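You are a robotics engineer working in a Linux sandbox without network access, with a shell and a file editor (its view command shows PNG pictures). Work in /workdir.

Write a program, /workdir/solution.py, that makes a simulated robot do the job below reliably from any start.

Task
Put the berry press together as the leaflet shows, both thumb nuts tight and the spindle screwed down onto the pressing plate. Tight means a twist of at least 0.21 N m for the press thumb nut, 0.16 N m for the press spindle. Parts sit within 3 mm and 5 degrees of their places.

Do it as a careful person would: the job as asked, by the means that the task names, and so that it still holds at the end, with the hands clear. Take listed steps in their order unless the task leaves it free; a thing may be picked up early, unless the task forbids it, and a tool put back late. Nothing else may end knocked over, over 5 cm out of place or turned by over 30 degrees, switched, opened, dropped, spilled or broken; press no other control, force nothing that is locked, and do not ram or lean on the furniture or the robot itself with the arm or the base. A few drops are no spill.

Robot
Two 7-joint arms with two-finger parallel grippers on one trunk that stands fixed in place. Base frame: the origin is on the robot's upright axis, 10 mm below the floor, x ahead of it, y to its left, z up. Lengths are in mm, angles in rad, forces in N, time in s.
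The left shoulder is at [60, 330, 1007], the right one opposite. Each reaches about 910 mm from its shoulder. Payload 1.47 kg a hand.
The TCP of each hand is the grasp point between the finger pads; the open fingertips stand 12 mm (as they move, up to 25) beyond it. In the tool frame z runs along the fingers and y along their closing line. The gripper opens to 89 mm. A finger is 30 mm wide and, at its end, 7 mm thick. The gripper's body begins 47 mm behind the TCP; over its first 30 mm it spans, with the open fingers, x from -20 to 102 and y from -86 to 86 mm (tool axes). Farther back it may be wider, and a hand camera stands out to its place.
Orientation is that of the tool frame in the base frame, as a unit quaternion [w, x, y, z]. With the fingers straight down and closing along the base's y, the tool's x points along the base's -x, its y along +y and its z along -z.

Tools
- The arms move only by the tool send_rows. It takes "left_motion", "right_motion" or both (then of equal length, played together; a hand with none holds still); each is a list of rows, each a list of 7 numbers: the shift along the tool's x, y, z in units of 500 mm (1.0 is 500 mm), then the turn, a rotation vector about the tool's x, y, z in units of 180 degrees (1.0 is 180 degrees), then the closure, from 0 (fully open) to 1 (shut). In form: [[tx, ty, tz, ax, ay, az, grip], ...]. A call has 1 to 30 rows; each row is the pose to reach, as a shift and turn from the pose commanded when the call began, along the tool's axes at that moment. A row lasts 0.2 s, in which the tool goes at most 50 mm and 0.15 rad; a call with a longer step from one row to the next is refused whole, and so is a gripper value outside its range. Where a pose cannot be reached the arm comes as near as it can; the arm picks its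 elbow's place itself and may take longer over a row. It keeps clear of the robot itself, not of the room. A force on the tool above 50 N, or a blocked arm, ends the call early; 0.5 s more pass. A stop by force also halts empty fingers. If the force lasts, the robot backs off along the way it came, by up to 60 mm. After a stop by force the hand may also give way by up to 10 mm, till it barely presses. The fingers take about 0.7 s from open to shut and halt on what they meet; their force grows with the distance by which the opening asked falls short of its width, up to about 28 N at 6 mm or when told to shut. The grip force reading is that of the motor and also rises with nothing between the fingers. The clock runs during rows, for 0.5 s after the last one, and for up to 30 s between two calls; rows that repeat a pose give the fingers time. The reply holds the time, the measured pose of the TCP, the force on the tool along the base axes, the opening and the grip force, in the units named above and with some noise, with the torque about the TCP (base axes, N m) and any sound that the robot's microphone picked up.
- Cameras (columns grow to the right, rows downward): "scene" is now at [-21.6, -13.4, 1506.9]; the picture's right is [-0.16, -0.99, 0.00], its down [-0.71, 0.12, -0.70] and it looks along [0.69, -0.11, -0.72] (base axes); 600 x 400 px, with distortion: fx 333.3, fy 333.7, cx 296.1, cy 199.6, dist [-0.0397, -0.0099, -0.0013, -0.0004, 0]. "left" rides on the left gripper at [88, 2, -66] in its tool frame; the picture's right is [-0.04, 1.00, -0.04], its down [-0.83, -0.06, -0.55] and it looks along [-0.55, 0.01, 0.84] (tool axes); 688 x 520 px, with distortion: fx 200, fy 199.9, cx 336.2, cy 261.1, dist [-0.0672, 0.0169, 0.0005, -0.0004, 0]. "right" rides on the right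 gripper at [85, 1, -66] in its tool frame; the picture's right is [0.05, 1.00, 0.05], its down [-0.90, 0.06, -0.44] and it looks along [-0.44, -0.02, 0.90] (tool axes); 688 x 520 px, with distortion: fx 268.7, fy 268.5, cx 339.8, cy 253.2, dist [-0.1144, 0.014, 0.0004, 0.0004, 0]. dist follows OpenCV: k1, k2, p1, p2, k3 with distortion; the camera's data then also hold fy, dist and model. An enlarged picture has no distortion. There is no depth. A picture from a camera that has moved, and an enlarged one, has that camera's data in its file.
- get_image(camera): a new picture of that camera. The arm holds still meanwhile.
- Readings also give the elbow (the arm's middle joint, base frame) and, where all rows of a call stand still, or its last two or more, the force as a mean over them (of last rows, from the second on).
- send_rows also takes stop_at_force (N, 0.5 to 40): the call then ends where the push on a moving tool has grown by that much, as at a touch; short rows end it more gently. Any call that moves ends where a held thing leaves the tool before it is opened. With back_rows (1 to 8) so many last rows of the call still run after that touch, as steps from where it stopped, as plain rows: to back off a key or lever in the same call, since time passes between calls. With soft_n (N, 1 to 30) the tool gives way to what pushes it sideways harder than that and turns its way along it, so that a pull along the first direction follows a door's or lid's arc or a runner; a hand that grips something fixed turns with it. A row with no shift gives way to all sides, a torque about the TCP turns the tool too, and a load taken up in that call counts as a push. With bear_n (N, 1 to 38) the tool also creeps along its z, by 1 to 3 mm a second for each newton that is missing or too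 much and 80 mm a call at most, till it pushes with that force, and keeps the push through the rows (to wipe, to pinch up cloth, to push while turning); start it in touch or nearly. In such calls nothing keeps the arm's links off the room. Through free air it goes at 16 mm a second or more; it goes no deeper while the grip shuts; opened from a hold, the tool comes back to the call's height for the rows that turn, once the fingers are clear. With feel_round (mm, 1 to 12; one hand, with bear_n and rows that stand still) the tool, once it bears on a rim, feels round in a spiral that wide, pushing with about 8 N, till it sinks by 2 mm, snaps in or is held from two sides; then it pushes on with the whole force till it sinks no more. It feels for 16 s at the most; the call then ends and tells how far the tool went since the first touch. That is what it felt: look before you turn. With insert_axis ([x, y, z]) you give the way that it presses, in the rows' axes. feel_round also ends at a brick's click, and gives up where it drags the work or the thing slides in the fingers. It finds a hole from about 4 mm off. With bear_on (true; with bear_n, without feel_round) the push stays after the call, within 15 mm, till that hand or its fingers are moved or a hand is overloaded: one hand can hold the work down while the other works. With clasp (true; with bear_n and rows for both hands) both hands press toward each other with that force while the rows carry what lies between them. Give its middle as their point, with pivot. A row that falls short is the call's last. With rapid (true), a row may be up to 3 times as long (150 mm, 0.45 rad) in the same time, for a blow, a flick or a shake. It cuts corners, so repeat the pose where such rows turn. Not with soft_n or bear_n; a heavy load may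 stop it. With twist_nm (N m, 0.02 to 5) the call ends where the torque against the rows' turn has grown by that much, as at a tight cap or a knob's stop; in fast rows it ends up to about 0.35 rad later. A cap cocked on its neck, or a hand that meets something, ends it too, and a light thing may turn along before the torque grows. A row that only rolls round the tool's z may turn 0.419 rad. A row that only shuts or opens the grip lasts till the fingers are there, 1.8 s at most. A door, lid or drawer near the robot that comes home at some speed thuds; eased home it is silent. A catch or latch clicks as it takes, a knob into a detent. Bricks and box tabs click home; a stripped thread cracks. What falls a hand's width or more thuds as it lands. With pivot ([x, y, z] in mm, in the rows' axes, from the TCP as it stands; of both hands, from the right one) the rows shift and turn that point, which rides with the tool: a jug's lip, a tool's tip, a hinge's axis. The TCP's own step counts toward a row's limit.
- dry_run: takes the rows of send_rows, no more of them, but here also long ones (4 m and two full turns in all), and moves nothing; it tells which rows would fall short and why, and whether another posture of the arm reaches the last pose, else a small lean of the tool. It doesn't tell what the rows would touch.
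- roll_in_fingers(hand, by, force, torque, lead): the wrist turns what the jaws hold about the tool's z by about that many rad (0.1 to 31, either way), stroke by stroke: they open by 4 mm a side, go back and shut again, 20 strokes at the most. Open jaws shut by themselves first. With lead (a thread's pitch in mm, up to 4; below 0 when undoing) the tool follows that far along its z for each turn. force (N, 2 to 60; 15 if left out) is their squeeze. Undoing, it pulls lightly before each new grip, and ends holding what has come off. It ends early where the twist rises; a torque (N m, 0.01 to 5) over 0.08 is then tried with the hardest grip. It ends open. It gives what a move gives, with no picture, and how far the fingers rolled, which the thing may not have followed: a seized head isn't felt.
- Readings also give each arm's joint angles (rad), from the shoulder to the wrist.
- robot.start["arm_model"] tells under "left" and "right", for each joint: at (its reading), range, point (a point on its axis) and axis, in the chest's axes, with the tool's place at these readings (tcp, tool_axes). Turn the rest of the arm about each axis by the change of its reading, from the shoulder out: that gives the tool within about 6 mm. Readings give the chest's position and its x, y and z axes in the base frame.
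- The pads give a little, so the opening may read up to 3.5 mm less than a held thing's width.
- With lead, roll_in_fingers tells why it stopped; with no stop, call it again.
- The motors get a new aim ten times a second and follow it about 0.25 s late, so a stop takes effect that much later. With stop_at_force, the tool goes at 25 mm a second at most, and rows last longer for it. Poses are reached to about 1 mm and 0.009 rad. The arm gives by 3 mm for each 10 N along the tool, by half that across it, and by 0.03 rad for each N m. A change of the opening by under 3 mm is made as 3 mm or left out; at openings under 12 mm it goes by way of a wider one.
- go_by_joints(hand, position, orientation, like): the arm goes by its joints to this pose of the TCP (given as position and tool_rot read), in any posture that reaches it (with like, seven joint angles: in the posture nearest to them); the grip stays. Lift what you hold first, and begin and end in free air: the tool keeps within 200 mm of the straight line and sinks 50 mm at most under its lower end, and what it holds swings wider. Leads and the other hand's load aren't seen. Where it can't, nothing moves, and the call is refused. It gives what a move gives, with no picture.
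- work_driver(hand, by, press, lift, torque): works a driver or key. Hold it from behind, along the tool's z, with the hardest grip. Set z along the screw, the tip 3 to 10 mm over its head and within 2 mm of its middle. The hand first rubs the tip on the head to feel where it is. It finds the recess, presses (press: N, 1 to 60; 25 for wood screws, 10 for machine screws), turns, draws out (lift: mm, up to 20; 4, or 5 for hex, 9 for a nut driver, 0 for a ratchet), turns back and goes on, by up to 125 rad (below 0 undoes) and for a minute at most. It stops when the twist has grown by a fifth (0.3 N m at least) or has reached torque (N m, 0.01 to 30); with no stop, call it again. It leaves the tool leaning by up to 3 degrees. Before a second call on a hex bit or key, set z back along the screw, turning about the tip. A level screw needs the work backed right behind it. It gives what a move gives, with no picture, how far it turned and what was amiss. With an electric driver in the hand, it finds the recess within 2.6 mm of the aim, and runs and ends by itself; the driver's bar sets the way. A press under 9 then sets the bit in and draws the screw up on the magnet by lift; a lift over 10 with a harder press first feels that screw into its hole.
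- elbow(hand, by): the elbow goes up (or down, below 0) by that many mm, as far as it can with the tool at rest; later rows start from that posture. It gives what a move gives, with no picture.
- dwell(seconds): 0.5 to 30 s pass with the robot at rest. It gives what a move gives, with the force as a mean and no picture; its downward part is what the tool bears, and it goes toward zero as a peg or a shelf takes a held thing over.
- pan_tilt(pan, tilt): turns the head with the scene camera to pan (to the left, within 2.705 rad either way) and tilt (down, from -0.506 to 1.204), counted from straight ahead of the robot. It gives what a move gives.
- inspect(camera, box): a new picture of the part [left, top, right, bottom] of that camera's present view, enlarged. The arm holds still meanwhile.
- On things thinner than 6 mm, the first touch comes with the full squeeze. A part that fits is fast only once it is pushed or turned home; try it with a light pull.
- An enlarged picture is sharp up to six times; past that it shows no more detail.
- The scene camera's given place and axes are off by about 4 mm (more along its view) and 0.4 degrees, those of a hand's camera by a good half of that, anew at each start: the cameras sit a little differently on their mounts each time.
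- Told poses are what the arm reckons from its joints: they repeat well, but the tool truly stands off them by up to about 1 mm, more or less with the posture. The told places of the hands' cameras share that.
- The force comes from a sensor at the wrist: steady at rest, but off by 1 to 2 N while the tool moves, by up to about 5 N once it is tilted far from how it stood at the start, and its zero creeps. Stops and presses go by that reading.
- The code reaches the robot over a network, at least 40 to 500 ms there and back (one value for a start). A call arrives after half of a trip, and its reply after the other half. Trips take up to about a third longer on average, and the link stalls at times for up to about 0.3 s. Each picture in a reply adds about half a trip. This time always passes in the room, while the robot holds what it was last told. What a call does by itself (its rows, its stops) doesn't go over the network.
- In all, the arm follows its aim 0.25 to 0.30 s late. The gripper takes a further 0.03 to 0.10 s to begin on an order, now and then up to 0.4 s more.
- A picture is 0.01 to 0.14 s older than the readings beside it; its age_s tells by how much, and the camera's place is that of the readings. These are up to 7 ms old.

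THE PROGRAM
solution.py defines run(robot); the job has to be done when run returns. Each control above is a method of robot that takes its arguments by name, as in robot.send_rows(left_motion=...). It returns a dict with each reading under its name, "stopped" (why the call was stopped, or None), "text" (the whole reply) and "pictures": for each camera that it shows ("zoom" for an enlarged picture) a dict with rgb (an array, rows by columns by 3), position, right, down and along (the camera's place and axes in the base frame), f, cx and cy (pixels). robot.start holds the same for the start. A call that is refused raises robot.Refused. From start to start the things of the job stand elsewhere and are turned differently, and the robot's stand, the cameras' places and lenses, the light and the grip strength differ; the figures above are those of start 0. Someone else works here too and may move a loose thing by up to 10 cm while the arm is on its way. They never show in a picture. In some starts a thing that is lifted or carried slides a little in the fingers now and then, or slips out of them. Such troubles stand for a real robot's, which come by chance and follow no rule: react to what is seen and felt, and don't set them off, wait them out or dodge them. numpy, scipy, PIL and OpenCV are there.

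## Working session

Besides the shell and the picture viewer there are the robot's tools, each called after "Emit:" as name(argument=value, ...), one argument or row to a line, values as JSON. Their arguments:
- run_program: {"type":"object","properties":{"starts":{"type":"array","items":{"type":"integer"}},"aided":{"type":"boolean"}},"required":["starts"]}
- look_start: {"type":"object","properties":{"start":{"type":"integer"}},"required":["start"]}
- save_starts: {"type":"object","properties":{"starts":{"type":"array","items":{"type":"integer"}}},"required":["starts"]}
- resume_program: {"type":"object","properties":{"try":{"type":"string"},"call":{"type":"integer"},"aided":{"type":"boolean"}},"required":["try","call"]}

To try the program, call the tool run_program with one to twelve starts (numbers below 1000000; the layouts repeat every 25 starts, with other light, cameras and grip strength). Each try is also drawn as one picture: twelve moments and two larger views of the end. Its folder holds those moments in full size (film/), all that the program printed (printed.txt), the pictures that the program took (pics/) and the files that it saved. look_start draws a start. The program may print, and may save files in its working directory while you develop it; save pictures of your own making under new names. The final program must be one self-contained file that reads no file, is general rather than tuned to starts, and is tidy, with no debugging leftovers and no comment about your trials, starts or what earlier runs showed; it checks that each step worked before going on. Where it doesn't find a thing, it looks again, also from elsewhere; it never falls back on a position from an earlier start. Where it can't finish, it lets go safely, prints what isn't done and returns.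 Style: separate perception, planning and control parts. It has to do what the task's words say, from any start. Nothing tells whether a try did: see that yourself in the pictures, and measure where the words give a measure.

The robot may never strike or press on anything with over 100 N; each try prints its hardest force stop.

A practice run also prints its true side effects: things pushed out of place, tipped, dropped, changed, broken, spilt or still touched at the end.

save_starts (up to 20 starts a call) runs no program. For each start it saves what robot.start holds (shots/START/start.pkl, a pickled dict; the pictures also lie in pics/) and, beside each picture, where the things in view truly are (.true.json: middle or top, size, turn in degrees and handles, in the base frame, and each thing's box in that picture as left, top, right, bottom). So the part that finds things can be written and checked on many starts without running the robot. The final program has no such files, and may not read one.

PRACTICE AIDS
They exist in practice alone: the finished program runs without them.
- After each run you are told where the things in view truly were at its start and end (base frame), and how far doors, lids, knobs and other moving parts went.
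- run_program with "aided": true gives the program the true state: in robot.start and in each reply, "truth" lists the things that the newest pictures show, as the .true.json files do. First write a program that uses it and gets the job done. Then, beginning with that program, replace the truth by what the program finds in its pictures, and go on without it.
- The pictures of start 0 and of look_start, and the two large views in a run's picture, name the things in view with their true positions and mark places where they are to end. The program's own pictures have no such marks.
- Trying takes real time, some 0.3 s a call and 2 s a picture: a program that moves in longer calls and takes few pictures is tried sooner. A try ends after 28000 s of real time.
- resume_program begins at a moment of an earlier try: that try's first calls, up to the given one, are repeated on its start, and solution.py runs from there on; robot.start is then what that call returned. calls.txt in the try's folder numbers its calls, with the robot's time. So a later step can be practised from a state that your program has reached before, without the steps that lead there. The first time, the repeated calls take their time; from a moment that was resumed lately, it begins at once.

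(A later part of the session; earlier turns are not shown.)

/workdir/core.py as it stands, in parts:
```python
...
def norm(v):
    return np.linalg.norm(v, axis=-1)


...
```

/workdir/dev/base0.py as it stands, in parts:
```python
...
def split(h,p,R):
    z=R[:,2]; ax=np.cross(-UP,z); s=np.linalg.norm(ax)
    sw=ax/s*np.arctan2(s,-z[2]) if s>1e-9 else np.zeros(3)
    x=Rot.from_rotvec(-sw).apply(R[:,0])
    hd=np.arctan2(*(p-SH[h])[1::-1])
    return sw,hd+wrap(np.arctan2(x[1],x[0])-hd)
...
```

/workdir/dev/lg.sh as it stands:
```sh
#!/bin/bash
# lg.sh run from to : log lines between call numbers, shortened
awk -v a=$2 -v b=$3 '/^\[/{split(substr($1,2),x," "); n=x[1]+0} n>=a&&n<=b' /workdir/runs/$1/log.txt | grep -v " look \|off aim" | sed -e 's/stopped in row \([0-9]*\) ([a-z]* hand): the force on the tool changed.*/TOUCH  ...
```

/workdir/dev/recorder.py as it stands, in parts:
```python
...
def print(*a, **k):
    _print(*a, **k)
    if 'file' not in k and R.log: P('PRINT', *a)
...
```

```bash
cd /workdir; for d in runs/02[1234]_*; do awk -v d=$d '/plan_move.*spindle/{s=$0; sub(/.*->/,"",s); sub(/goal.*on/,"",s); f=1} f&&/stop_at_force.: 10/{j=$0; sub(/.*j567/,"",j); print substr(d,6), s, j; f=0}' $d/log.txt; done | cut -c1-110
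```

```text
024_start12  left tilt 52 w 44  beam  [-0.236, 1.269, 0.808]   
024_start25  left tilt -24 w 47  beam  [-0.386, 1.271, 2.089]   
024_start26  left tilt 95 w 44  beam  [-0.794, 1.037, 0.22]   
024_start28  left tilt 42 w 47  beam  [-0.508, 1.578, 0.061]   
024_start30  left tilt -52 w 44  beam  [-0.063, 0.515, 0.328]   
024_start30  left tilt -52 w 44  beam  [-0.206, 0.567, 0.297]   
024_start31  left tilt 42 w 44  beam  [-0.335, 1.396, -0.297]   
024_start35  left tilt 72 w 44  beam  [-0.051, 1.15, 0.279]   
024_start36  right tilt -16 w 45  beam  [-0.243, 0.173, 1.272]   
024_start36  right tilt -24 w 45  beam  [-1.871, 0.869, 1.744]   awk: fatal: cannot open file `runs/021_start3/log.txt' for reading: No such file or directory
```

Emit:
run_program(
  starts=[27,29,32,33,34,37,51,55],
  aided=true,
)

```text
start 27: the program ran to its end; ended at 1837 s after 765 calls; force stops 0; side effects: bp nut1 on the floor; picture: runs/025_start27/film.png
truly, at the start (base frame, mm): press pan middle [776.0, -61.0, 843.0], turned -78.0 degrees; basket stave middle [560.0, 237.0, 805.0], turned 94.0 degrees; basket stave middle [548.0, 141.0, 805.0], turned 91.0 degrees; basket stave middle [603.0, 240.0, 805.0], turned 94.0 degrees; basket stave middle [609.0, 158.0, 805.0], turned 94.0 degrees; basket stave middle [646.0, 243.0, 805.0], turned -86.0 degrees; basket stave middle [652.0, 161.0, 805.0], turned -86.0 degrees; basket stave middle [690.0, 246.0, 805.0], turned -86.0 degrees; basket stave middle [695.0, 164.0, 805.0], turned -86.0 degrees; basket hoop middle [744.0, -444.0, 767.0], turned -86.0 degrees; pressing plate middle [736.0, -278.0, 807.0], turned -86.0 degrees; press beam middle [612.0, -357.0, 780.0], turned 94.0 degrees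; press thumb nut middle [730.0, 348.0, 764.0], turned -8.0 degrees; press thumb nut middle [562.0, 368.0, 753.0], turned -73.0 degrees; press spindle middle [668.0, 395.0, 761.0], turned -62.0 degrees
truly, at the end (base frame, mm): press pan middle [589.0, -61.0, 843.0], turned -87.0 degrees; basket stave middle [551.0, -85.0, 835.0], turned 115.0 degrees; basket stave middle [514.0, 186.0, 750.0], turned 1.0 degrees; basket stave middle [579.0, -8.0, 835.0], turned -155.0 degrees; basket stave middle [658.0, -80.0, 835.0], turned 70.0 degrees; basket stave middle [548.0, -40.0, 835.0], turned -110.0 degrees; basket stave middle [623.0, -6.0, 835.0], turned -20.0 degrees; basket stave middle [655.0, -36.0, 835.0], turned -65.0 degrees; basket stave middle [583.0, -114.0, 835.0], turned -20.0 degrees; basket hoop middle [604.0, -60.0, 877.0], turned -59.0 degrees; pressing plate middle [603.0, -60.0, 853.0], turned -57.0 degrees; press beam middle [602.0, -59.0, 921.0], turned -88.0 degrees; press thumb nut middle [598.0, 41.0, 942.0], turned -120.0 degrees; press thumb nut middle [81.0, -680.0, 13.0], turned 153.0 degrees; press spindle middle [653.0, 74.0, 791.0], turned -70.0 degrees
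test drop stave 1/20; looking again
the stave slipped out of the left hand; looking again
test drop stave 2/23; looking again
SKIP no hand can bring the stave to its place
the hoop slipped out of the right hand; looking again
the hoop slipped out of the right hand; looking again
test drop nut 3/32; looking again
SKIP no hand can bring the nut to its place
test drop spindle 26/39; looking again
SKIP no hand can bring the spindle to its place
The press is together, with the nuts and the spindle tight.
real 3012s cpu 678s

start 29: the program ran to its end; ended at 1811 s after 784 calls; force stops 0; side effects: bp spindle on the floor; picture: runs/025_start29/film.png
truly, at the start (base frame, mm): press pan middle [759.0, -95.0, 828.0], turned -80.0 degrees; basket stave middle [536.0, 213.0, 790.0], turned 95.0 degrees; basket stave middle [544.0, 122.0, 790.0], turned 95.0 degrees; basket stave middle [579.0, 216.0, 790.0], turned 93.0 degrees; basket stave middle [586.0, 135.0, 790.0], turned 95.0 degrees; basket stave middle [622.0, 220.0, 790.0], turned -85.0 degrees; basket stave middle [630.0, 139.0, 790.0], turned -85.0 degrees; basket stave middle [666.0, 224.0, 790.0], turned -85.0 degrees; basket stave middle [673.0, 142.0, 790.0], turned -85.0 degrees; basket hoop middle [735.0, -464.0, 752.0], turned -85.0 degrees; pressing plate middle [723.0, -300.0, 792.0], turned -85.0 degrees; press beam middle [593.0, -418.0, 765.0], turned 97.0 degrees; press thumb nut middle [604.0, 265.0, 749.0], turned -25.0 degrees; press thumb nut middle [626.0, 345.0, 738.0], turned 100.0 degrees; press spindle middle [533.0, 383.0, 746.0], turned -156.0 degrees
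truly, at the end (base frame, mm): press pan middle [572.0, -64.0, 828.0], turned -100.0 degrees; basket stave middle [574.0, -10.0, 820.0], turned -168.0 degrees; basket stave middle [599.0, -123.0, 820.0], turned 13.0 degrees; basket stave middle [537.0, -35.0, 820.0], turned 57.0 degrees; basket stave middle [635.0, -98.0, 820.0], turned 57.0 degrees; basket stave middle [617.0, -18.0, 820.0], turned -33.0 degrees; basket stave middle [642.0, -54.0, 820.0], turned -78.0 degrees; basket stave middle [530.0, -79.0, 820.0], turned -77.0 degrees; basket stave middle [555.0, -115.0, 820.0], turned -33.0 degrees; basket hoop middle [586.0, -66.0, 862.0], turned 7.0 degrees; pressing plate middle [587.0, -66.0, 838.0], turned -61.0 degrees; press beam middle [587.0, -66.0, 906.0], turned -100.0 degrees; press thumb nut middle [568.0, -166.0, 927.0], turned -155.0 degrees; press thumb nut middle [604.0, 34.0, 927.0], turned -99.0 degrees; press spindle middle [172.0, 188.0, 6.0], turned -136.0 degrees
test drop stave 2/21; looking again
test drop stave 3/24; looking again
test drop nut 3/31; looking again
test drop spindle 32/57; looking again
SKIP the spindle was not found
The press is together, with the nuts and the spindle tight.
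real 2965s cpu 633s

start 32: the program ran to its end; ended at 7238 s after 3819 calls; force stops 0; side effects: none; picture: runs/025_start32/film.png
truly, at the start (base frame, mm): press pan middle [843.0, -185.0, 829.0], turned -95.0 degrees; basket stave middle [563.0, 145.0, 792.0], turned 89.0 degrees; basket stave middle [579.0, 70.0, 792.0], turned 89.0 degrees; basket stave middle [623.0, 149.0, 792.0], turned 89.0 degrees; basket stave middle [621.0, 69.0, 792.0], turned 89.0 degrees; basket stave middle [665.0, 148.0, 792.0], turned -91.0 degrees; basket stave middle [664.0, 69.0, 792.0], turned -91.0 degrees; basket stave middle [707.0, 148.0, 792.0], turned -91.0 degrees; basket stave middle [706.0, 68.0, 792.0], turned -91.0 degrees; basket hoop middle [717.0, -542.0, 754.0], turned -88.0 degrees; pressing plate middle [674.0, -394.0, 792.0], turned -105.0 degrees; press beam middle [599.0, -491.0, 766.0], turned 106.0 degrees; press thumb nut middle [706.0, 305.0, 741.0], turned 18.0 degrees; press thumb nut middle [613.0, 211.0, 752.0], turned -144.0 degrees; press spindle middle [577.0, 304.0, 749.0], turned 134.0 degrees; hoop board middle [674.0, -473.0, 744.0], turned -88.0 degrees
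truly, at the end (base frame, mm): press pan middle [595.0, -117.0, 829.0], turned -107.0 degrees; basket stave middle [622.0, -129.0, 796.0], turned 136.0 degrees; basket stave middle [650.0, -158.0, 821.0], turned 50.0 degrees; basket stave middle [564.0, -85.0, 821.0], turned 50.0 degrees; basket stave middle [612.0, -178.0, 821.0], turned 5.0 degrees; basket stave middle [551.0, -127.0, 821.0], turned -85.0 degrees; basket stave middle [602.0, -66.0, 821.0], turned -175.0 degrees; basket stave middle [644.0, -78.0, 821.0], turned -40.0 degrees; basket stave middle [571.0, -164.0, 821.0], turned -40.0 degrees; basket hoop middle [608.0, -121.0, 862.0], turned 39.0 degrees; pressing plate middle [710.0, -475.0, 792.0], turned -110.0 degrees; press beam middle [599.0, -491.0, 766.0], turned 106.0 degrees; press thumb nut middle [706.0, 305.0, 741.0], turned 18.0 degrees; press thumb nut middle [613.0, 211.0, 752.0], turned -144.0 degrees; press spindle middle [577.0, 304.0, 749.0], turned 134.0 degrees; hoop board middle [674.0, -473.0, 744.0], turned -88.0 degrees
test drop stave 14/22; looking again
SKIP no hand can bring the stave to its place
the plate wouldn't go in; looking again
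the plate wouldn't go in; looking again
the plate wouldn't go in; looking again
the plate wouldn't go in; looking again
the plate wouldn't go in; looking again
the plate wouldn't go in; looking again
the plate wouldn't go in; looking again
the plate wouldn't go in; looking again
the plate wouldn't go in; looking again
the plate wouldn't go in; looking again
the plate wouldn't go in; looking again
the plate wouldn't go in; looking again
the plate wouldn't go in; looking again
the plate wouldn't go in; looking again
the plate wouldn't go in; looking again
the plate wouldn't go in; looking again
the plate wouldn't go in; looking again
the plate wouldn't go in; looking again
the plate wouldn't go in; looking again
the plate wouldn't go in; looking again
the plate isn't where it should be; looking again
the plate wouldn't go in; looking again
the plate wouldn't go in; looking again
the plate wouldn't go in; looking again
the plate wouldn't go in; looking again
the plate wouldn't go in; looking again
the plate wouldn't go in; looking again
the plate wouldn't go in; looking again
the plate wouldn't go in; looking again
the plate wouldn't go in; looking again
the plate wouldn't go in; looking again
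the plate wouldn't go in; looking again
the plate wouldn't go in; looking again
the plate wouldn't go in; looking again
the plate wouldn't go in; looking again
Stopping: too much has gone wrong
Not done: 1 x plate not in place, 1 x beam not in place, 2 x nut not in place, 1 x spindle not in place
real 11530s cpu 464s

start 33: the program ran to its end; ended at 1148 s after 634 calls; force stops 0; side effects: none; picture: runs/025_start33/film.png
truly, at the start (base frame, mm): press pan middle [793.0, -232.0, 848.0], turned -87.0 degrees; basket stave middle [555.0, 89.0, 809.0], turned 84.0 degrees; basket stave middle [546.0, 6.0, 809.0], turned 84.0 degrees; basket stave middle [599.0, 85.0, 809.0], turned 84.0 degrees; basket stave middle [571.0, -8.0, 809.0], turned 86.0 degrees; basket stave middle [643.0, 80.0, 809.0], turned -96.0 degrees; basket stave middle [634.0, -3.0, 809.0], turned -96.0 degrees; basket stave middle [687.0, 75.0, 809.0], turned -96.0 degrees; basket stave middle [678.0, -8.0, 809.0], turned -96.0 degrees; basket hoop middle [650.0, -590.0, 769.0], turned -94.0 degrees; pressing plate middle [664.0, -436.0, 809.0], turned -94.0 degrees; press beam middle [514.0, -532.0, 781.0], turned 74.0 degrees; press thumb nut middle [647.0, 145.0, 768.0], turned -55.0 degrees; press thumb nut middle [551.0, 236.0, 756.0], turned 133.0 degrees; press spindle middle [537.0, 174.0, 771.0], turned 133.0 degrees
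truly, at the end (base frame, mm): press pan middle [565.0, -195.0, 848.0], turned -101.0 degrees; basket stave middle [612.0, -149.0, 840.0], turned -34.0 degrees; basket stave middle [546.0, -247.0, 840.0], turned -34.0 degrees; basket stave middle [628.0, -230.0, 840.0], turned 56.0 degrees; basket stave middle [521.0, -209.0, 840.0], turned 101.0 degrees; basket stave middle [530.0, -165.0, 840.0], turned -124.0 degrees; basket stave middle [590.0, -255.0, 840.0], turned -169.0 degrees; basket stave middle [567.0, -140.0, 840.0], turned -169.0 degrees; basket stave middle [637.0, -186.0, 840.0], turned -79.0 degrees; basket hoop middle [579.0, -198.0, 882.0], turned -14.0 degrees; pressing plate middle [579.0, -198.0, 858.0], turned -71.0 degrees; press beam middle [579.0, -197.0, 927.0], turned -101.0 degrees; press thumb nut middle [599.0, -97.0, 947.0], turned -146.0 degrees; press thumb nut middle [558.0, -299.0, 947.0], turned 86.0 degrees; press spindle middle [579.0, -197.0, 973.0], turned 98.0 degrees; hoop board middle [613.0, -519.0, 759.0], turned -94.0 degrees
test drop stave 3/31; looking again
test drop stave 1/25; looking again
test drop beam 3/33; looking again
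test drop nut 1/25; looking again
The press is together, with the nuts and the spindle tight.
real 1530s cpu 127s

start 34: the program ran to its end; ended at 3521 s after 1161 calls; force stops 0; side effects: none; picture: runs/025_start34/film.png
truly, at the start (base frame, mm): press pan middle [815.0, -90.0, 837.0], turned -88.0 degrees; basket stave middle [596.0, 214.0, 801.0], turned 91.0 degrees; basket stave middle [597.0, 135.0, 801.0], turned 91.0 degrees; basket stave middle [638.0, 214.0, 801.0], turned 91.0 degrees; basket stave middle [639.0, 135.0, 801.0], turned 91.0 degrees; basket stave middle [680.0, 215.0, 801.0], turned -89.0 degrees; basket stave middle [681.0, 136.0, 801.0], turned -89.0 degrees; basket stave middle [722.0, 216.0, 801.0], turned -89.0 degrees; basket stave middle [723.0, 136.0, 801.0], turned -89.0 degrees; basket hoop middle [751.0, -451.0, 764.0], turned -86.0 degrees; pressing plate middle [775.0, -271.0, 802.0], turned 173.0 degrees; press beam middle [604.0, -389.0, 776.0], turned 108.0 degrees; press thumb nut middle [638.0, 367.0, 750.0], turned -156.0 degrees; press thumb nut middle [779.0, 367.0, 750.0], turned 61.0 degrees; press spindle middle [744.0, 275.0, 798.0], turned 119.0 degrees; hoop board middle [704.0, -384.0, 754.0], turned -86.0 degrees
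truly, at the end (base frame, mm): press pan middle [602.0, -85.0, 837.0], turned -90.0 degrees; basket stave middle [627.0, -58.0, 804.0], turned 170.0 degrees; basket stave middle [667.0, -106.0, 829.0], turned 68.0 degrees; basket stave middle [564.0, -106.0, 829.0], turned 113.0 degrees; basket stave middle [639.0, 135.0, 801.0], turned 91.0 degrees; basket stave middle [594.0, -33.0, 829.0], turned -157.0 degrees; basket stave middle [564.0, -64.0, 829.0], turned -112.0 degrees; basket stave middle [594.0, -137.0, 829.0], turned -22.0 degrees; basket stave middle [667.0, -63.0, 829.0], turned -67.0 degrees; basket hoop middle [615.0, -84.0, 870.0], turned -3.0 degrees; pressing plate middle [793.0, -279.0, 802.0], turned 170.0 degrees; press beam middle [616.0, -85.0, 912.0], turned -90.0 degrees; press thumb nut middle [115.0, 116.0, 53.0], turned -120.0 degrees; press thumb nut middle [615.0, -182.0, 931.0], turned 50.0 degrees; press spindle middle [616.0, -85.0, 958.0], turned -52.0 degrees
test drop stave 1/10; looking again
the stave slipped out of the left hand; looking again
test drop stave 21/23; looking again
the fingers met something on their way to the stave; looking again
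the fingers met something on their way to the stave; looking again
the fingers met something on their way to the stave; looking again
the fingers met something on their way to the stave; looking again
the fingers met something on their way to the stave; looking again
the fingers didn't close on the stave; looking again
SKIP no hand can bring the stave to its place
SKIP no hand can bring the plate to its place
test drop nut 13/20; looking again
SKIP no hand can bring the nut to its place
test drop spindle 1/20; looking again
the spindle slipped out of the left hand; looking again
The press is together, with the nuts and the spindle tight.
real 6509s cpu 2131s

start 37: the program ran to its end; ended at 1652 s after 701 calls; force stops 0; side effects: none; picture: runs/025_start37/film.png
truly, at the start (base frame, mm): press pan middle [773.0, -272.0, 832.0], turned -95.0 degrees; basket stave middle [588.0, 69.0, 795.0], turned 82.0 degrees; basket stave middle [578.0, -24.0, 795.0], turned 84.0 degrees; basket stave middle [629.0, 64.0, 795.0], turned 84.0 degrees; basket stave middle [621.0, -14.0, 795.0], turned 84.0 degrees; basket stave middle [671.0, 60.0, 795.0], turned -96.0 degrees; basket stave middle [663.0, -19.0, 795.0], turned -96.0 degrees; basket stave middle [713.0, 56.0, 795.0], turned -96.0 degrees; basket stave middle [705.0, -23.0, 795.0], turned -96.0 degrees; basket hoop middle [653.0, -633.0, 759.0], turned -96.0 degrees; pressing plate middle [675.0, -467.0, 797.0], turned -128.0 degrees; press beam middle [519.0, -557.0, 771.0], turned 73.0 degrees; press thumb nut middle [686.0, 145.0, 756.0], turned -99.0 degrees; press thumb nut middle [748.0, 175.0, 745.0], turned 111.0 degrees; press spindle middle [650.0, 216.0, 753.0], turned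 146.0 degrees; stave board middle [679.0, 45.0, 759.0], turned -96.0 degrees
truly, at the end (base frame, mm): press pan middle [574.0, -187.0, 832.0], turned -115.0 degrees; basket stave middle [584.0, -247.0, 824.0], turned -2.0 degrees; basket stave middle [624.0, -233.0, 824.0], turned 43.0 degrees; basket stave middle [545.0, -230.0, 824.0], turned 133.0 degrees; basket stave middle [642.0, -194.0, 824.0], turned -92.0 degrees; basket stave middle [548.0, -151.0, 824.0], turned -137.0 degrees; basket stave middle [627.0, -154.0, 824.0], turned 133.0 degrees; basket stave middle [530.0, -190.0, 824.0], turned -93.0 degrees; basket stave middle [588.0, -136.0, 824.0], turned 178.0 degrees; basket hoop middle [587.0, -193.0, 865.0], turned -33.0 degrees; pressing plate middle [587.0, -192.0, 841.0], turned -108.0 degrees; press beam middle [586.0, -191.0, 907.0], turned -115.0 degrees; press thumb nut middle [627.0, -103.0, 926.0], turned -49.0 degrees; press thumb nut middle [628.0, -87.0, 750.0], turned 162.0 degrees; press spindle middle [586.0, -191.0, 952.0], turned 66.0 degrees; hoop board middle [619.0, -553.0, 749.0], turned -96.0 degrees
test drop stave 3/28; looking again
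test drop stave 2/32; looking again
test drop plate 2/18; looking again
test drop nut 16/25; looking again
SKIP no hand can bring the nut to its place
The press is together, with the nuts and the spindle tight.
real 2187s cpu 235s

start 51: the program ran to its end; ended at 5096 s after 2124 calls; force stops 0; side effects: bp stave1 on the floor; picture: runs/025_start51/film.png
truly, at the start (base frame, mm): press pan middle [880.0, -122.0, 828.0], turned -89.0 degrees; basket stave middle [567.0, 205.0, 791.0], turned 92.0 degrees; basket stave middle [572.0, 126.0, 791.0], turned -85.0 degrees; basket stave middle [592.0, 221.0, 791.0], turned 93.0 degrees; basket stave middle [613.0, 129.0, 791.0], turned 93.0 degrees; basket stave middle [650.0, 210.0, 791.0], turned -87.0 degrees; basket stave middle [655.0, 131.0, 791.0], turned -87.0 degrees; basket stave middle [692.0, 212.0, 791.0], turned -87.0 degrees; basket stave middle [696.0, 134.0, 791.0], turned -87.0 degrees; basket hoop middle [756.0, -477.0, 754.0], turned -89.0 degrees; pressing plate middle [755.0, -322.0, 792.0], turned -89.0 degrees; press beam middle [639.0, -434.0, 766.0], turned -78.0 degrees; press thumb nut middle [632.0, 365.0, 741.0], turned -107.0 degrees; press thumb nut middle [626.0, 266.0, 752.0], turned -170.0 degrees; press spindle middle [766.0, 300.0, 754.0], turned 168.0 degrees; hoop board middle [715.0, -411.0, 744.0], turned -89.0 degrees
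truly, at the end (base frame, mm): press pan middle [592.0, -75.0, 828.0], turned -101.0 degrees; basket stave middle [651.0, -109.0, 820.0], turned -124.0 degrees; basket stave middle [461.0, 444.0, -2.0], turned 46.0 degrees; basket stave middle [574.0, -124.0, 820.0], turned 146.0 degrees; basket stave middle [636.0, -32.0, 820.0], turned -34.0 degrees; basket stave middle [559.0, -47.0, 820.0], turned -124.0 degrees; basket stave middle [551.0, -89.0, 820.0], turned -79.0 degrees; basket stave middle [594.0, -24.0, 820.0], turned 11.0 degrees; basket stave middle [616.0, -133.0, 820.0], turned -169.0 degrees; basket hoop middle [756.0, -477.0, 754.0], turned -89.0 degrees; pressing plate middle [755.0, -322.0, 792.0], turned -89.0 degrees; press beam middle [639.0, -434.0, 766.0], turned -78.0 degrees; press thumb nut middle [632.0, 365.0, 741.0], turned -107.0 degrees; press thumb nut middle [626.0, 266.0, 752.0], turned -170.0 degrees; press spindle middle [766.0, 300.0, 754.0], turned 168.0 degrees
; looking again
the fingers met something on their way to the stave; looking again
the fingers met something on their way to the stave; looking again
the fingers met something on their way to the stave; looking again
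the fingers met something on their way to the stave; looking again
the fingers met something on their way to the stave; looking again
the fingers met something on their way to the stave; looking again
the fingers met something on their way to the stave; looking again
the fingers met something on their way to the stave; looking again
the fingers met something on their way to the stave; looking again
the fingers met something on their way to the stave; looking again
the fingers met something on their way to the stave; looking again
the fingers met something on their way to the stave; looking again
the fingers met something on their way to the stave; looking again
the fingers met something on their way to the stave; looking again
the fingers met something on their way to the stave; looking again
the fingers met something on their way to the stave; looking again
the fingers met something on their way to the stave; looking again
the fingers met something on their way to the stave; looking again
the fingers met something on their way to the stave; looking again
the fingers met something on their way to the stave; looking again
the fingers met something on their way to the stave; looking again
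the fingers met something on their way to the stave; looking again
the fingers met something on their way to the stave; looking again
the fingers met something on their way to the stave; looking again
the fingers met something on their way to the stave; looking again
the fingers met something on their way to the stave; looking again
the fingers met something on their way to the stave; looking again
the fingers met something on their way to the stave; looking again
the fingers met something on their way to the stave; looking again
the fingers met something on their way to the stave; looking again
the fingers met something on their way to the stave; looking again
the fingers met something on their way to the stave; looking again
the fingers met something on their way to the stave; looking again
the fingers met something on their way to the stave; looking again
Stopping: too much has gone wrong
Not done: 1 x stave not in place, 1 x hoop not in place, 1 x plate not in place, 1 x beam not in place, 2 x nut not in place, 1 x spindle not in place
real 6890s cpu 1431s

start 55: the program ran to its end; ended at 3726 s after 1147 calls; force stops 0; side effects: bp stave0 on the floor; bp nut1 on the floor; picture: runs/025_start55/film.png
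truly, at the start (base frame, mm): press pan middle [756.0, -295.0, 836.0], turned -101.0 degrees; basket stave middle [603.0, 76.0, 799.0], turned 76.0 degrees; basket stave middle [584.0, -2.0, 799.0], turned 76.0 degrees; basket stave middle [645.0, 66.0, 799.0], turned 76.0 degrees; basket stave middle [625.0, -12.0, 799.0], turned -105.0 degrees; basket stave middle [686.0, 55.0, 799.0], turned -104.0 degrees; basket stave middle [667.0, -23.0, 799.0], turned -104.0 degrees; basket stave middle [727.0, 45.0, 799.0], turned -104.0 degrees; basket stave middle [708.0, -33.0, 799.0], turned -104.0 degrees; basket hoop middle [551.0, -628.0, 762.0], turned -108.0 degrees; pressing plate middle [630.0, -510.0, 801.0], turned -124.0 degrees; press beam middle [447.0, -528.0, 775.0], turned -125.0 degrees; press thumb nut middle [704.0, 207.0, 748.0], turned 149.0 degrees; press thumb nut middle [619.0, 232.0, 748.0], turned -48.0 degrees; press spindle middle [829.0, 182.0, 756.0], turned 15.0 degrees
truly, at the end (base frame, mm): 
test drop stave 1/25; looking again
test drop stave 3/23; looking again
SKIP no hand can bring the stave to its place
test drop nut 3/26; looking again
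SKIP the nut was not found
test drop spindle 21/37; looking again
The press is together, with the nuts and the spindle tight.
real 6295s cpu 2100s
```

```bash
cd /workdir; for s in 27 29 32 34 37 51 55; do echo "== $s"; grep "PRINT\|DROP" runs/025_start$s/log.txt | grep -v "test drop\|real\|is together" | cut -c1-100 | head -12; done
```

```text
== 27
[130 268s] DROP stave 1 20 [695.7 163.6 864. ]
[282 537s] PRINT the stave slipped out of the left hand; looking again
[344 675s] DROP stave 2 23 [550.2 141.8 885.9]
[391 847s] PRINT SKIP no hand can bring the stave to its place
[413 918s] PRINT the hoop slipped out of the right hand; looking again
[441 975s] PRINT the hoop slipped out of the right hand; looking again
[570 1193s] DROP nut 3 32 [563.4 368.4 863.4]
[679 1538s] PRINT SKIP no hand can bring the nut to its place
[702 1606s] DROP spindle 26 39 [ 648.2  128.4 1032.9]
[750 1783s] PRINT SKIP no hand can bring the spindle to its place
== 29
[119 226s] DROP stave 2 21 [579.3 216.6 877. ]
[218 381s] DROP stave 3 24 [666.3 224.  898.5]
[420 713s] DROP nut 3 31 [626.  344.1 850.2]
[502 881s] DROP spindle 32 57 [ 582.4  164.6 1014.9]
[769 1767s] PRINT SKIP the spindle was not found
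== 32
[151 321s] DROP stave 14 22 [ 632.2  -35.5 1006.9]
[309 648s] PRINT SKIP no hand can bring the stave to its place
[424 882s] PRINT the plate wouldn't go in; looking again
[522 1071s] PRINT the plate wouldn't go in; looking again
[620 1252s] PRINT the plate wouldn't go in; looking again
[719 1432s] PRINT the plate wouldn't go in; looking again
[818 1615s] PRINT the plate wouldn't go in; looking again
[921 1818s] PRINT the plate wouldn't go in; looking again
[1017 1997s] PRINT the plate wouldn't go in; looking again
[1124 2199s] PRINT the plate wouldn't go in; looking again
[1220 2378s] PRINT the plate wouldn't go in; looking again
[1320 2569s] PRINT the plate wouldn't go in; looking again
== 34
[149 294s] DROP stave 1 10 [722.7 136.3 849.5]
[222 412s] PRINT the stave slipped out of the left hand; looking again
[279 513s] DROP stave 21 23 [638.5 -34.9 928.7]
[339 686s] PRINT the fingers met something on their way to the stave; looking again
[381 821s] PRINT the fingers met something on their way to the stave; looking again
[423 954s] PRINT the fingers met something on their way to the stave; looking again
[467 1095s] PRINT the fingers met something on their way to the stave; looking again
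[513 1246s] PRINT the fingers met something on their way to the stave; looking again
[563 1412s] PRINT the fingers didn't close on the stave; looking again
[632 1689s] PRINT SKIP no hand can bring the stave to its place
[847 2611s] PRINT SKIP no hand can bring the plate to its place
[915 2718s] DROP nut 13 20 [627.1 190.2 967.4]
== 37
[157 391s] DROP stave 3 28 [630.8  64.5 900.1]
[276 650s] DROP stave 2 32 [663.9 -17.7 877.9]
[478 1042s] DROP plate 2 18 [ 675.4 -464.7  879.2]
[586 1263s] DROP nut 16 25 [642.1 -64.6 980.5]
[659 1539s] PRINT SKIP no hand can bring the nut to its place
== 51
[100 220s] DROP stave 3 22 [696.9 133.9 899.5]
[232 444s] DROP stave 3 25 [574.1 129.  897.7]
[493 1015s] PRINT the fingers met something on their way to the stave; looking again
[527 1093s] PRINT the fingers met something on their way to the stave; looking again
[603 1288s] PRINT the fingers met something on their way to the stave; looking again
[649 1401s] PRINT the fingers met something on their way to the stave; looking again
[683 1484s] PRINT the fingers met something on their way to the stave; looking again
[717 1561s] PRINT the fingers met something on their way to the stave; looking again
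[795 1761s] PRINT the fingers met something on their way to the stave; looking again
[833 1859s] PRINT the fingers met something on their way to the stave; looking again
[902 2041s] PRINT the fingers met something on their way to the stave; looking again
[928 2101s] PRINT the fingers met something on their way to the stave; looking again
== 55
[151 311s] DROP stave 1 25 [668.  -21.5 855.2]
[240 483s] DROP stave 3 23 [605.9  79.7 906.2]
[502 1287s] PRINT SKIP no hand can bring the stave to its place
[806 2410s] DROP nut 3 26 [618.2 232.2 859.8]
[1059 3490s] PRINT SKIP the nut was not found
[1089 3596s] DROP spindle 21 37 [ 712.7  -14.  1034.7]
```

```bash
cd /workdir; L() { dev/lg.sh 025_start$1 $2 $3 160 | grep -v "^ *pan\|refit\|^ *\(stave\|hoop\|spindle\)"; echo; }; L 27 279 282; L 27 409 413; L 27 438 441; L 34 219 222; n=$(grep "spindle slipped" runs/025_start34/log.txt | sed 's/\[\([0-9]*\).*/\1/'); L 34 $((n-4)) $n; grep -c "slipped out" runs/0[12]*/printed.txt | grep -v ":0"; ls -d runs/02[0-5]* | wc -l
```

```text
[279 531s] s left 2 {8} [651.6, 161.8, 891.5] F [0.3, -0.6, -0.2] gap 21.6 
[280 534s] s left 9 {5} [652.5, 160.1, 851.1] F [0.4, -0.6, -0.1] gap 21.6 
[281 535s] s left 2 [652.4, 160.4, 850.8] F [0.4, -0.6, 0.1] gap 9.6 
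[282 537s] s left 7 {10} [652.9, 160.6, 881.1] F [0.2, -0.7, -0.2] gap 0.0 stopped in row 7 (left hand): the held thing left the tool; the commanded pose is now
[282 537s] PRINT the stave slipped out of the left hand; looking again

[409 910s] s right 2 {8} [712.4, -491.7, 828.8] F [0.4, 0.4, 0.6] gap 33.1 
[410 913s] s right 9 {5} [710.1, -492.9, 788.8] F [0.4, 0.3, 0.4] gap 33.1 
[411 914s] s right 2 [710.1, -493.1, 788.8] F [0.1, -0.5, 0.4] gap 17.9 
[412 916s] s right 7 {10} [710.5, -493.5, 818.7] F [0.2, 0.2, -1.1] gap 17.9 
[413 918s] s right 20 [709.7, -493.6, 910.2] F [0.4, 0.3, -0.1] gap 0.0 stopped in row 4 (right hand): the held thing left the tool; the commanded pose is now t
[413 918s] PRINT the hoop slipped out of the right hand; looking again

[438 969s] s right 2 {8} [705.7, -506.2, 830.5] F [0.2, 0.6, 0.3] gap 33.5 
[439 972s] s right 9 {5} [704.9, -509.6, 788.1] F [0.0, 0.3, 0.6] gap 33.5 
[440 973s] s right 2 [704.6, -509.6, 788.1] F [-0.8, 0.5, 0.8] gap 18.5 
[441 975s] s right 7 {10} [704.3, -509.6, 817.9] F [-0.1, 0.5, 0.4] gap 0.0 stopped in row 7 (right hand): the held thing left the tool; the commanded pose is n
[441 975s] PRINT the hoop slipped out of the right hand; looking again

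[219 406s] s left 2 {8} [680.6, 136.6, 887.6] F [0.1, -0.1, 0.0] gap 21.2 
[220 409s] s left 9 {5} [681.2, 136.9, 844.8] F [0.0, 0.0, -0.2] gap 21.2 
[221 410s] s left 2 [681.2, 136.9, 844.7] F [-0.1, 0.0, -0.2] gap 9.4 
[222 412s] s left 7 {10} [680.7, 136.8, 875.5] F [0.0, 0.0, -0.5] gap 0.0 stopped in row 7 (left hand): the held thing left the tool; the commanded pose is now 
[222 412s] PRINT the stave slipped out of the left hand; looking again

[1045 3199s] s left 2 {8} [688.1, 444.2, 806.5] F [-1.3, 1.3, -3.6] gap 28.1 
[1046 3202s] s left 9 {5} [700.0, 403.9, 802.9] F [-1.1, 1.4, -3.6] gap 28.1 
[1047 3203s] s left 2 [699.9, 404.3, 802.7] F [-1.1, 1.8, -3.5] gap 12.2 
[1048 3205s] s left 7 {10} [699.9, 404.3, 832.6] F [-1.4, 1.7, -4.3] gap 12.2 
[1049 3206s] s left 20 [699.2, 398.7, 873.0] F [-0.9, 1.2, -2.6] gap 0.0 stopped in row 4 (left hand): the held thing left the tool; the commanded pose is now t
[1049 3206s] PRINT the spindle slipped out of the left hand; looking again

runs/023_start1/printed.txt:1
runs/023_start6/printed.txt:1
runs/023_start8/printed.txt:1
runs/024_start35/printed.txt:1
runs/025_start27/printed.txt:3
runs/025_start34/printed.txt:2
33
```

```bash
cd /workdir; python3 - <<'E'
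import re,glob,numpy as np
seen=[]
for d in sorted(glob.glob('runs/02[45]_*')):
    L=open(d+'/log.txt').read().split('\n'); out=[]
    for i,l in enumerate(L):
        m=re.match(r'\[(\d+) \d+s\] search \S+ (\w+) \[(.*)\]',l)
        if not m or len(m[3].split(','))<2 or int(m[1])<90: continue
        m2=re.match(r'\s+(\w+) \[(.*?)\] yaw \S+ tilt (\S+) s \S+ m ([\d.]+)/(\d+)( \| err \[(.*?)\])?',L[i+1])
        if not m2: continue
        p=np.array(m2[2].split(),float); e=np.linalg.norm(np.array(m2[7].split(),float)) if m2[7] else 999
        if float(m2[4])<dict(stave=.48,nut=.54,spindle=.48,plate=.5,hoop=.55,beam=.55,rack=.3)[m[2]] or any(np.linalg.norm(p-q)<8 for q in out): continue
        out.append(p); seen.append((m[2],e<5,float(m2[4]),int(m2[5]),d[5:8]+d[-2:],m[1],len(m[3].split(',')),p.astype(int).tolist()))
for k in ('stave','nut','spindle','plate'):
    print(k,'true',sorted(s[2] for s in seen if s[0]==k and s[1]))
    f=sorted([s for s in seen if s[0]==k and not s[1]],key=lambda s:-s[2]); print(' false',len(f),[s[2] for s in f])
    for s in f[:8]: print('    ',s[2:])
E
```

```text
stave true [0.51, 0.51, 0.54, 0.56, 0.56, 0.56, 0.57, 0.58, 0.59, 0.59, 0.59, 0.6, 0.6, 0.61, 0.61, 0.61, 0.62, 0.62, 0.63, 0.63, 0.63, 0.64, 0.64, 0.64, 0.65, 0.65, 0.67, 0.68, 0.7, 0.71, 0.71, 0.72, 0.72, 0.73, 0.74, 0.74, 0.79, 0.82, 0.82]
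 false 21 [0.6, 0.53, 0.51, 0.51, 0.51, 0.51, 0.5, 0.5, 0.5, 0.5, 0.5, 0.49, 0.49, 0.49, 0.49, 0.49, 0.48, 0.48, 0.48, 0.48, 0.48]
     (0.6, 279, '02551', '478', 4, [610, -313, 739])
     (0.53, 250, '02428', '559', 4, [518, -415, 742])
     (0.51, 390, '02426', '491', 4, [619, -513, 736])
     (0.51, 419, '02436', '597', 4, [927, -45, 828])
     (0.51, 271, '02527', '459', 4, [563, -408, 768])
     (0.51, 390, '02555', '502', 4, [890, -282, 767])
     (0.5, 374, '02436', '477', 4, [874, 28, 779])
     (0.5, 293, '02532', '442', 4, [571, -368, 740])
nut true [0.63, 0.64, 0.65, 0.66, 0.67, 0.68, 0.69, 0.72, 0.73, 0.75, 0.79, 0.81, 0.81, 0.82, 0.82, 0.83, 0.83, 0.83]
 false 7 [0.66, 0.61, 0.6, 0.59, 0.57, 0.54, 0.54]
     (0.66, 249, '02428', '806', 4, [609, 246, 733])
     (0.61, 293, '02527', '679', 4, [922, 353, 781])
     (0.6, 312, '02430', '508', 4, [581, 212, 747])
     (0.59, 281, '02534', '991', 4, [904, 275, 753])
     (0.57, 319, '02435', '617', 4, [541, 237, 784])
     (0.54, 299, '02534', '982', 4, [904, 135, 776])
     (0.54, 289, '02555', '1059', 4, [927, -741, 773])
spindle true [0.49, 0.57, 0.6, 0.65, 0.67, 0.68, 0.69, 0.69, 0.72, 0.72, 0.72, 0.78, 0.8]
 false 1 [0.72]
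     (0.72, 491, '02555', '1109', 4, [875, 60, 754])
plate true [0.74, 0.78, 0.8, 0.8, 0.83, 0.83, 0.83, 0.84, 0.84]
 false 0 []
```

```bash
cd /workdir/dev; cat stat1.py | head -30; python3 stat1.py '02[45]_*' | cut -c1-220 | head -50
```

```text
import re,glob,collections,sys,numpy as np
S=collections.defaultdict(list)
for d in sorted(glob.glob('/workdir/runs/'+sys.argv[1])):
    where='';k=0
    for l in open(d+'/log.txt'):
        if ' look ' in l: where=l.split()[-1]
        m=re.match(r'\[(\d+) \d+s\] (\w+)',l)
        if m: op=m[2];n=m[1];k=0
        m=re.match(r'\s+(\w+) \[.*m ([\d.]+)/(\d+) \| err \[(.*?)\]',l)
        if m and op in('refit','fit','search'):
            w=next((x for x in('take','measure_held','check_seated','screw_down','find_pan_again','calibrate','find_pan','find') if x in where),where)
            e=np.array(m[4].split(),float)
            if m[1]=='pan': e[2]=0
            S[op,w,m[1],k if op=='refit' else 0].append((float(m[2])*(int(m[3])+10)/max(int(m[3]),1),d[-8:]+':'+n,round(np.linalg.norm(e),1),int(m[3])));k+=1
for key in sorted(S):
    good=sorted(x for x in S[key] if x[2]<4); bad=sorted((x for x in S[key] if x[2]>=4),reverse=True)
    print(*key,len(good),'med %.2f'%np.median([x[0] for x in good] or [0]),'low',[(round(x[0],2),x[1][-6:],x[3]) for x in good[:2]],'| bad',[(round(x[0],2),x[1][-6:],x[2].item()) for x in bad[:2]])
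fit calibrate pan 0 16 med 0.84 low [(0.81, 't55:67', 2296), (0.81, 't31:67', 2295)] | bad []
fit find beam 0 313 med 0.89 low [(0.0, '12:264', 0), (0.0, '26:353', 0)] | bad []
fit find hoop 0 213 med 0.83 low [(0.0, '12:133', 0), (0.0, '12:264', 0)] | bad [(0.88, '31:172', 4.0), (0.51, '34:590', 9.2)]
fit find nut 0 643 med 0.50 low [(0.0, '12:420', 1), (0.0, '12:420', 0)] | bad [(0.82, '30:277', 4.0), (0.77, '30:277', 4.9)]
fit find plate 0 201 med 0.80 low [(0.0, '26:315', 0), (0.0, '26:353', 0)] | bad [(0.77, '27:152', 4.7), (0.71, '27:304', 4.1)]
fit find rack 0 22 med 0.70 low [(0.0, '5:1023', 0), (0.0, '5:1041', 0)] | bad [(0.63, '55:886', 4.2), (0.6, '55:963', 4.9)]
fit find spindle 0 367 med 0.53 low [(0.0, '12:420', 0), (0.0, '26:491', 0)] | bad [(0.56, '55:862', 4.0), (0.23, '25:168', 9.9)]
fit find stave 0 213 med 0.76 low [(0.0, '27:679', 0), (0.0, '34:791', 0)] | bad [(0.64, '36:620', 428.3), (0.59, '28:377', 36.1)]
fit find_pan pan 0 16 med 0.83 low [(0.77, 'rt31:9', 1347), (0.78, 't55:10', 1338)] | bad []
fit find_pan_again beam 0 132 med 0.84 low [(0.55, '55:159', 192), (0.63, '55:248', 194)] | bad [(0.15, '34:571', 12.6)]
fit find_pan_again hoop 0 96 med 0.66 low [(0.58, '55:159', 106), (0.59, '55:248', 108)] | bad [(0.18, '34:571', 12.8)]
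fit find_pan_again nut 0 229 med 0.71 low [(0.29, '27:293', 22), (0.29, '27:421', 22)] | bad [(0.74, '28:864', 5.2)]
fit find_pan_again pan 0 461 med 0.74 low [(0.21, '28:360', 796), (0.21, '28:399', 787)] | bad [(0.7, '30:525', 21.5), (0.7, '30:525', 21.5)]
fit find_pan_again plate 0 60 med 0.72 low [(0.65, '55:159', 143), (0.65, '51:111', 136)] | bad [(0.14, '34:571', 21.7)]
fit find_pan_again spindle 0 105 med 0.61 low [(0.44, '51:842', 107), (0.45, '1:2107', 107)] | bad [(0.88, '5:1144', 506.2), (0.22, '33:133', 8.8)]
fit find_pan_again stave 0 516 med 0.74 low [(0.37, '32:159', 222), (0.38, '34:522', 222)] | bad [(0.47, '51:240', 29.2), (0.45, '32:159', 5.8)]
refit check_seated beam 0 14 med 0.86 low [(0.81, '55:763', 439), (0.82, '25:523', 427)] | bad []
refit check_seated beam 1 12 med 0.78 low [(0.62, '35:717', 337), (0.63, '30:747', 415)] | bad []
refit check_seated hoop 0 15 med 0.89 low [(0.82, '55:535', 323), (0.86, '29:358', 323)] | bad []
refit check_seated nut 0 22 med 0.78 low [(0.61, '30:569', 138), (0.63, '35:566', 195)] | bad [(0.78, '30:548', 357.8), (0.65, '28:831', 4.8)]
refit check_seated pan 1 173 med 0.77 low [(0.62, '55:365', 536), (0.62, '55:790', 66)] | bad [(0.75, '30:548', 21.2), (0.32, '55:790', 4.3)]
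refit check_seated plate 0 12 med 0.72 low [(0.67, '31:404', 188), (0.7, '29:381', 188)] | bad []
refit check_seated rack 1 17 med 0.67 low [(0.5, '33:373', 392), (0.51, '55:337', 480)] | bad []
refit check_seated spindle 0 12 med 0.71 low [(0.53, '28:855', 224), (0.63, '31:540', 220)] | bad [(0.72, '5:1134', 507.0)]
refit check_seated stave 0 126 med 0.73 low [(0.61, '55:337', 226), (0.63, '55:365', 215)] | bad []
refit find beam 0 0 med 0.00 low [] | bad [(0.32, '34:581', 327.4), (0.29, '33:480', 366.5)]
refit find hoop 0 0 med 0.00 low [] | bad [(0.25, '34:581', 408.9), (0.0, '27:459', 425.7)]
refit find nut 0 0 med 0.00 low [] | bad [(0.36, '5:1059', 200.3), (0.34, '55:987', 200.3)]
refit find plate 0 0 med 0.00 low [] | bad [(0.88, '55:648', 315.0), (0.88, '2:3405', 368.1)]
refit find spindle 0 0 med 0.00 low [] | bad [(0.31, '55:987', 508.6), (0.28, '29:643', 1070.8)]
refit find stave 0 0 med 0.00 low [] | bad [(0.67, '1:1038', 45.6), (0.6, '1:1317', 45.1)]
refit measure_held beam 0 14 med 0.86 low [(0.73, '37:538', 386), (0.79, '55:754', 372)] | bad []
refit measure_held beam 1 14 med 0.77 low [(0.67, '30:739', 412), (0.67, '30:729', 409)] | bad []
refit measure_held hoop 0 15 med 0.85 low [(0.66, '55:528', 284), (0.77, '28:580', 247)] | bad []
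refit measure_held nut 0 21 med 0.74 low [(0.57, '30:561', 70), (0.61, '35:559', 128)] | bad [(0.78, '30:541', 364.2), (0.67, '28:822', 5.4)]
refit measure_held pan 1 382 med 0.73 low [(0.58, '55:355', 525), (0.63, '55:184', 681)] | bad [(0.7, '30:541', 21.3)]
refit measure_held plate 0 215 med 0.69 low [(0.64, '2:1980', 300), (0.64, '32:784', 297)] | bad [(0.67, '30:438', 4.0)]
refit measure_held rack 1 17 med 0.65 low [(0.44, '33:366', 394), (0.5, '55:328', 460)] | bad []
refit measure_held spindle 0 14 med 0.63 low [(0.5, '28:848', 159), (0.57, '33:608', 264)] | bad [(0.64, '5:1125', 515.2)]
refit measure_held stave 0 127 med 0.72 low [(0.46, '37:310', 123), (0.53, '29:330', 126)] | bad [(0.8, '37:418', 11.4), (0.75, '37:428', 10.9)]
refit take beam 0 16 med 0.86 low [(0.8, '29:386', 382), (0.81, '12:452', 460)] | bad []
refit take hoop 0 17 med 0.84 low [(0.7, '25:424', 183), (0.71, '37:444', 155)] | bad [(0.45, '34:642', 10.5)]
refit take nut 0 36 med 0.81 low [(0.59, '35:571', 233), (0.6, '25:530', 134)] | bad [(0.7, '30:552', 72.1), (0.63, '28:811', 96.2)]
refit take plate 0 50 med 0.80 low [(0.64, '37:505', 262), (0.71, '2:2995', 269)] | bad [(0.78, '30:427', 4.0), (0.13, '2:2359', 89.4)]
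refit take spindle 0 19 med 0.70 low [(0.44, '28:836', 387), (0.59, '33:596', 371)] | bad [(0.76, '5:1114', 130.0)]
refit take stave 0 165 med 0.75 low [(0.56, '37:344', 223), (0.58, '37:323', 233)] | bad [(0.63, '51:679', 197.7), (0.62, '51:523', 197.6)]
search find beam 0 32 med 0.93 low [(0.88, 't35:14', 173), (0.88, '34:581', 679)] | bad [(0.94, 't30:15', 5.1), (0.93, 't55:15', 22.2)]
search find hoop 0 25 med 0.88 low [(0.85, 't25:14', 116), (0.85, '31:360', 464)] | bad [(0.91, 't30:15', 5.3), (0.9, 't32:14', 11.7)]
search find nut 0 63 med 0.76 low [(0.5, '37:659', 206), (0.65, '35:544', 311)] | bad [(0.82, '37:616', 93.5), (0.8, '37:650', 96.3)]
search find plate 0 62 med 0.85 low [(0.76, '28:709', 365), (0.8, '25:473', 423)] | bad [(0.89, 't32:14', 11.5), (0.88, 't36:15', 9.6)]
```

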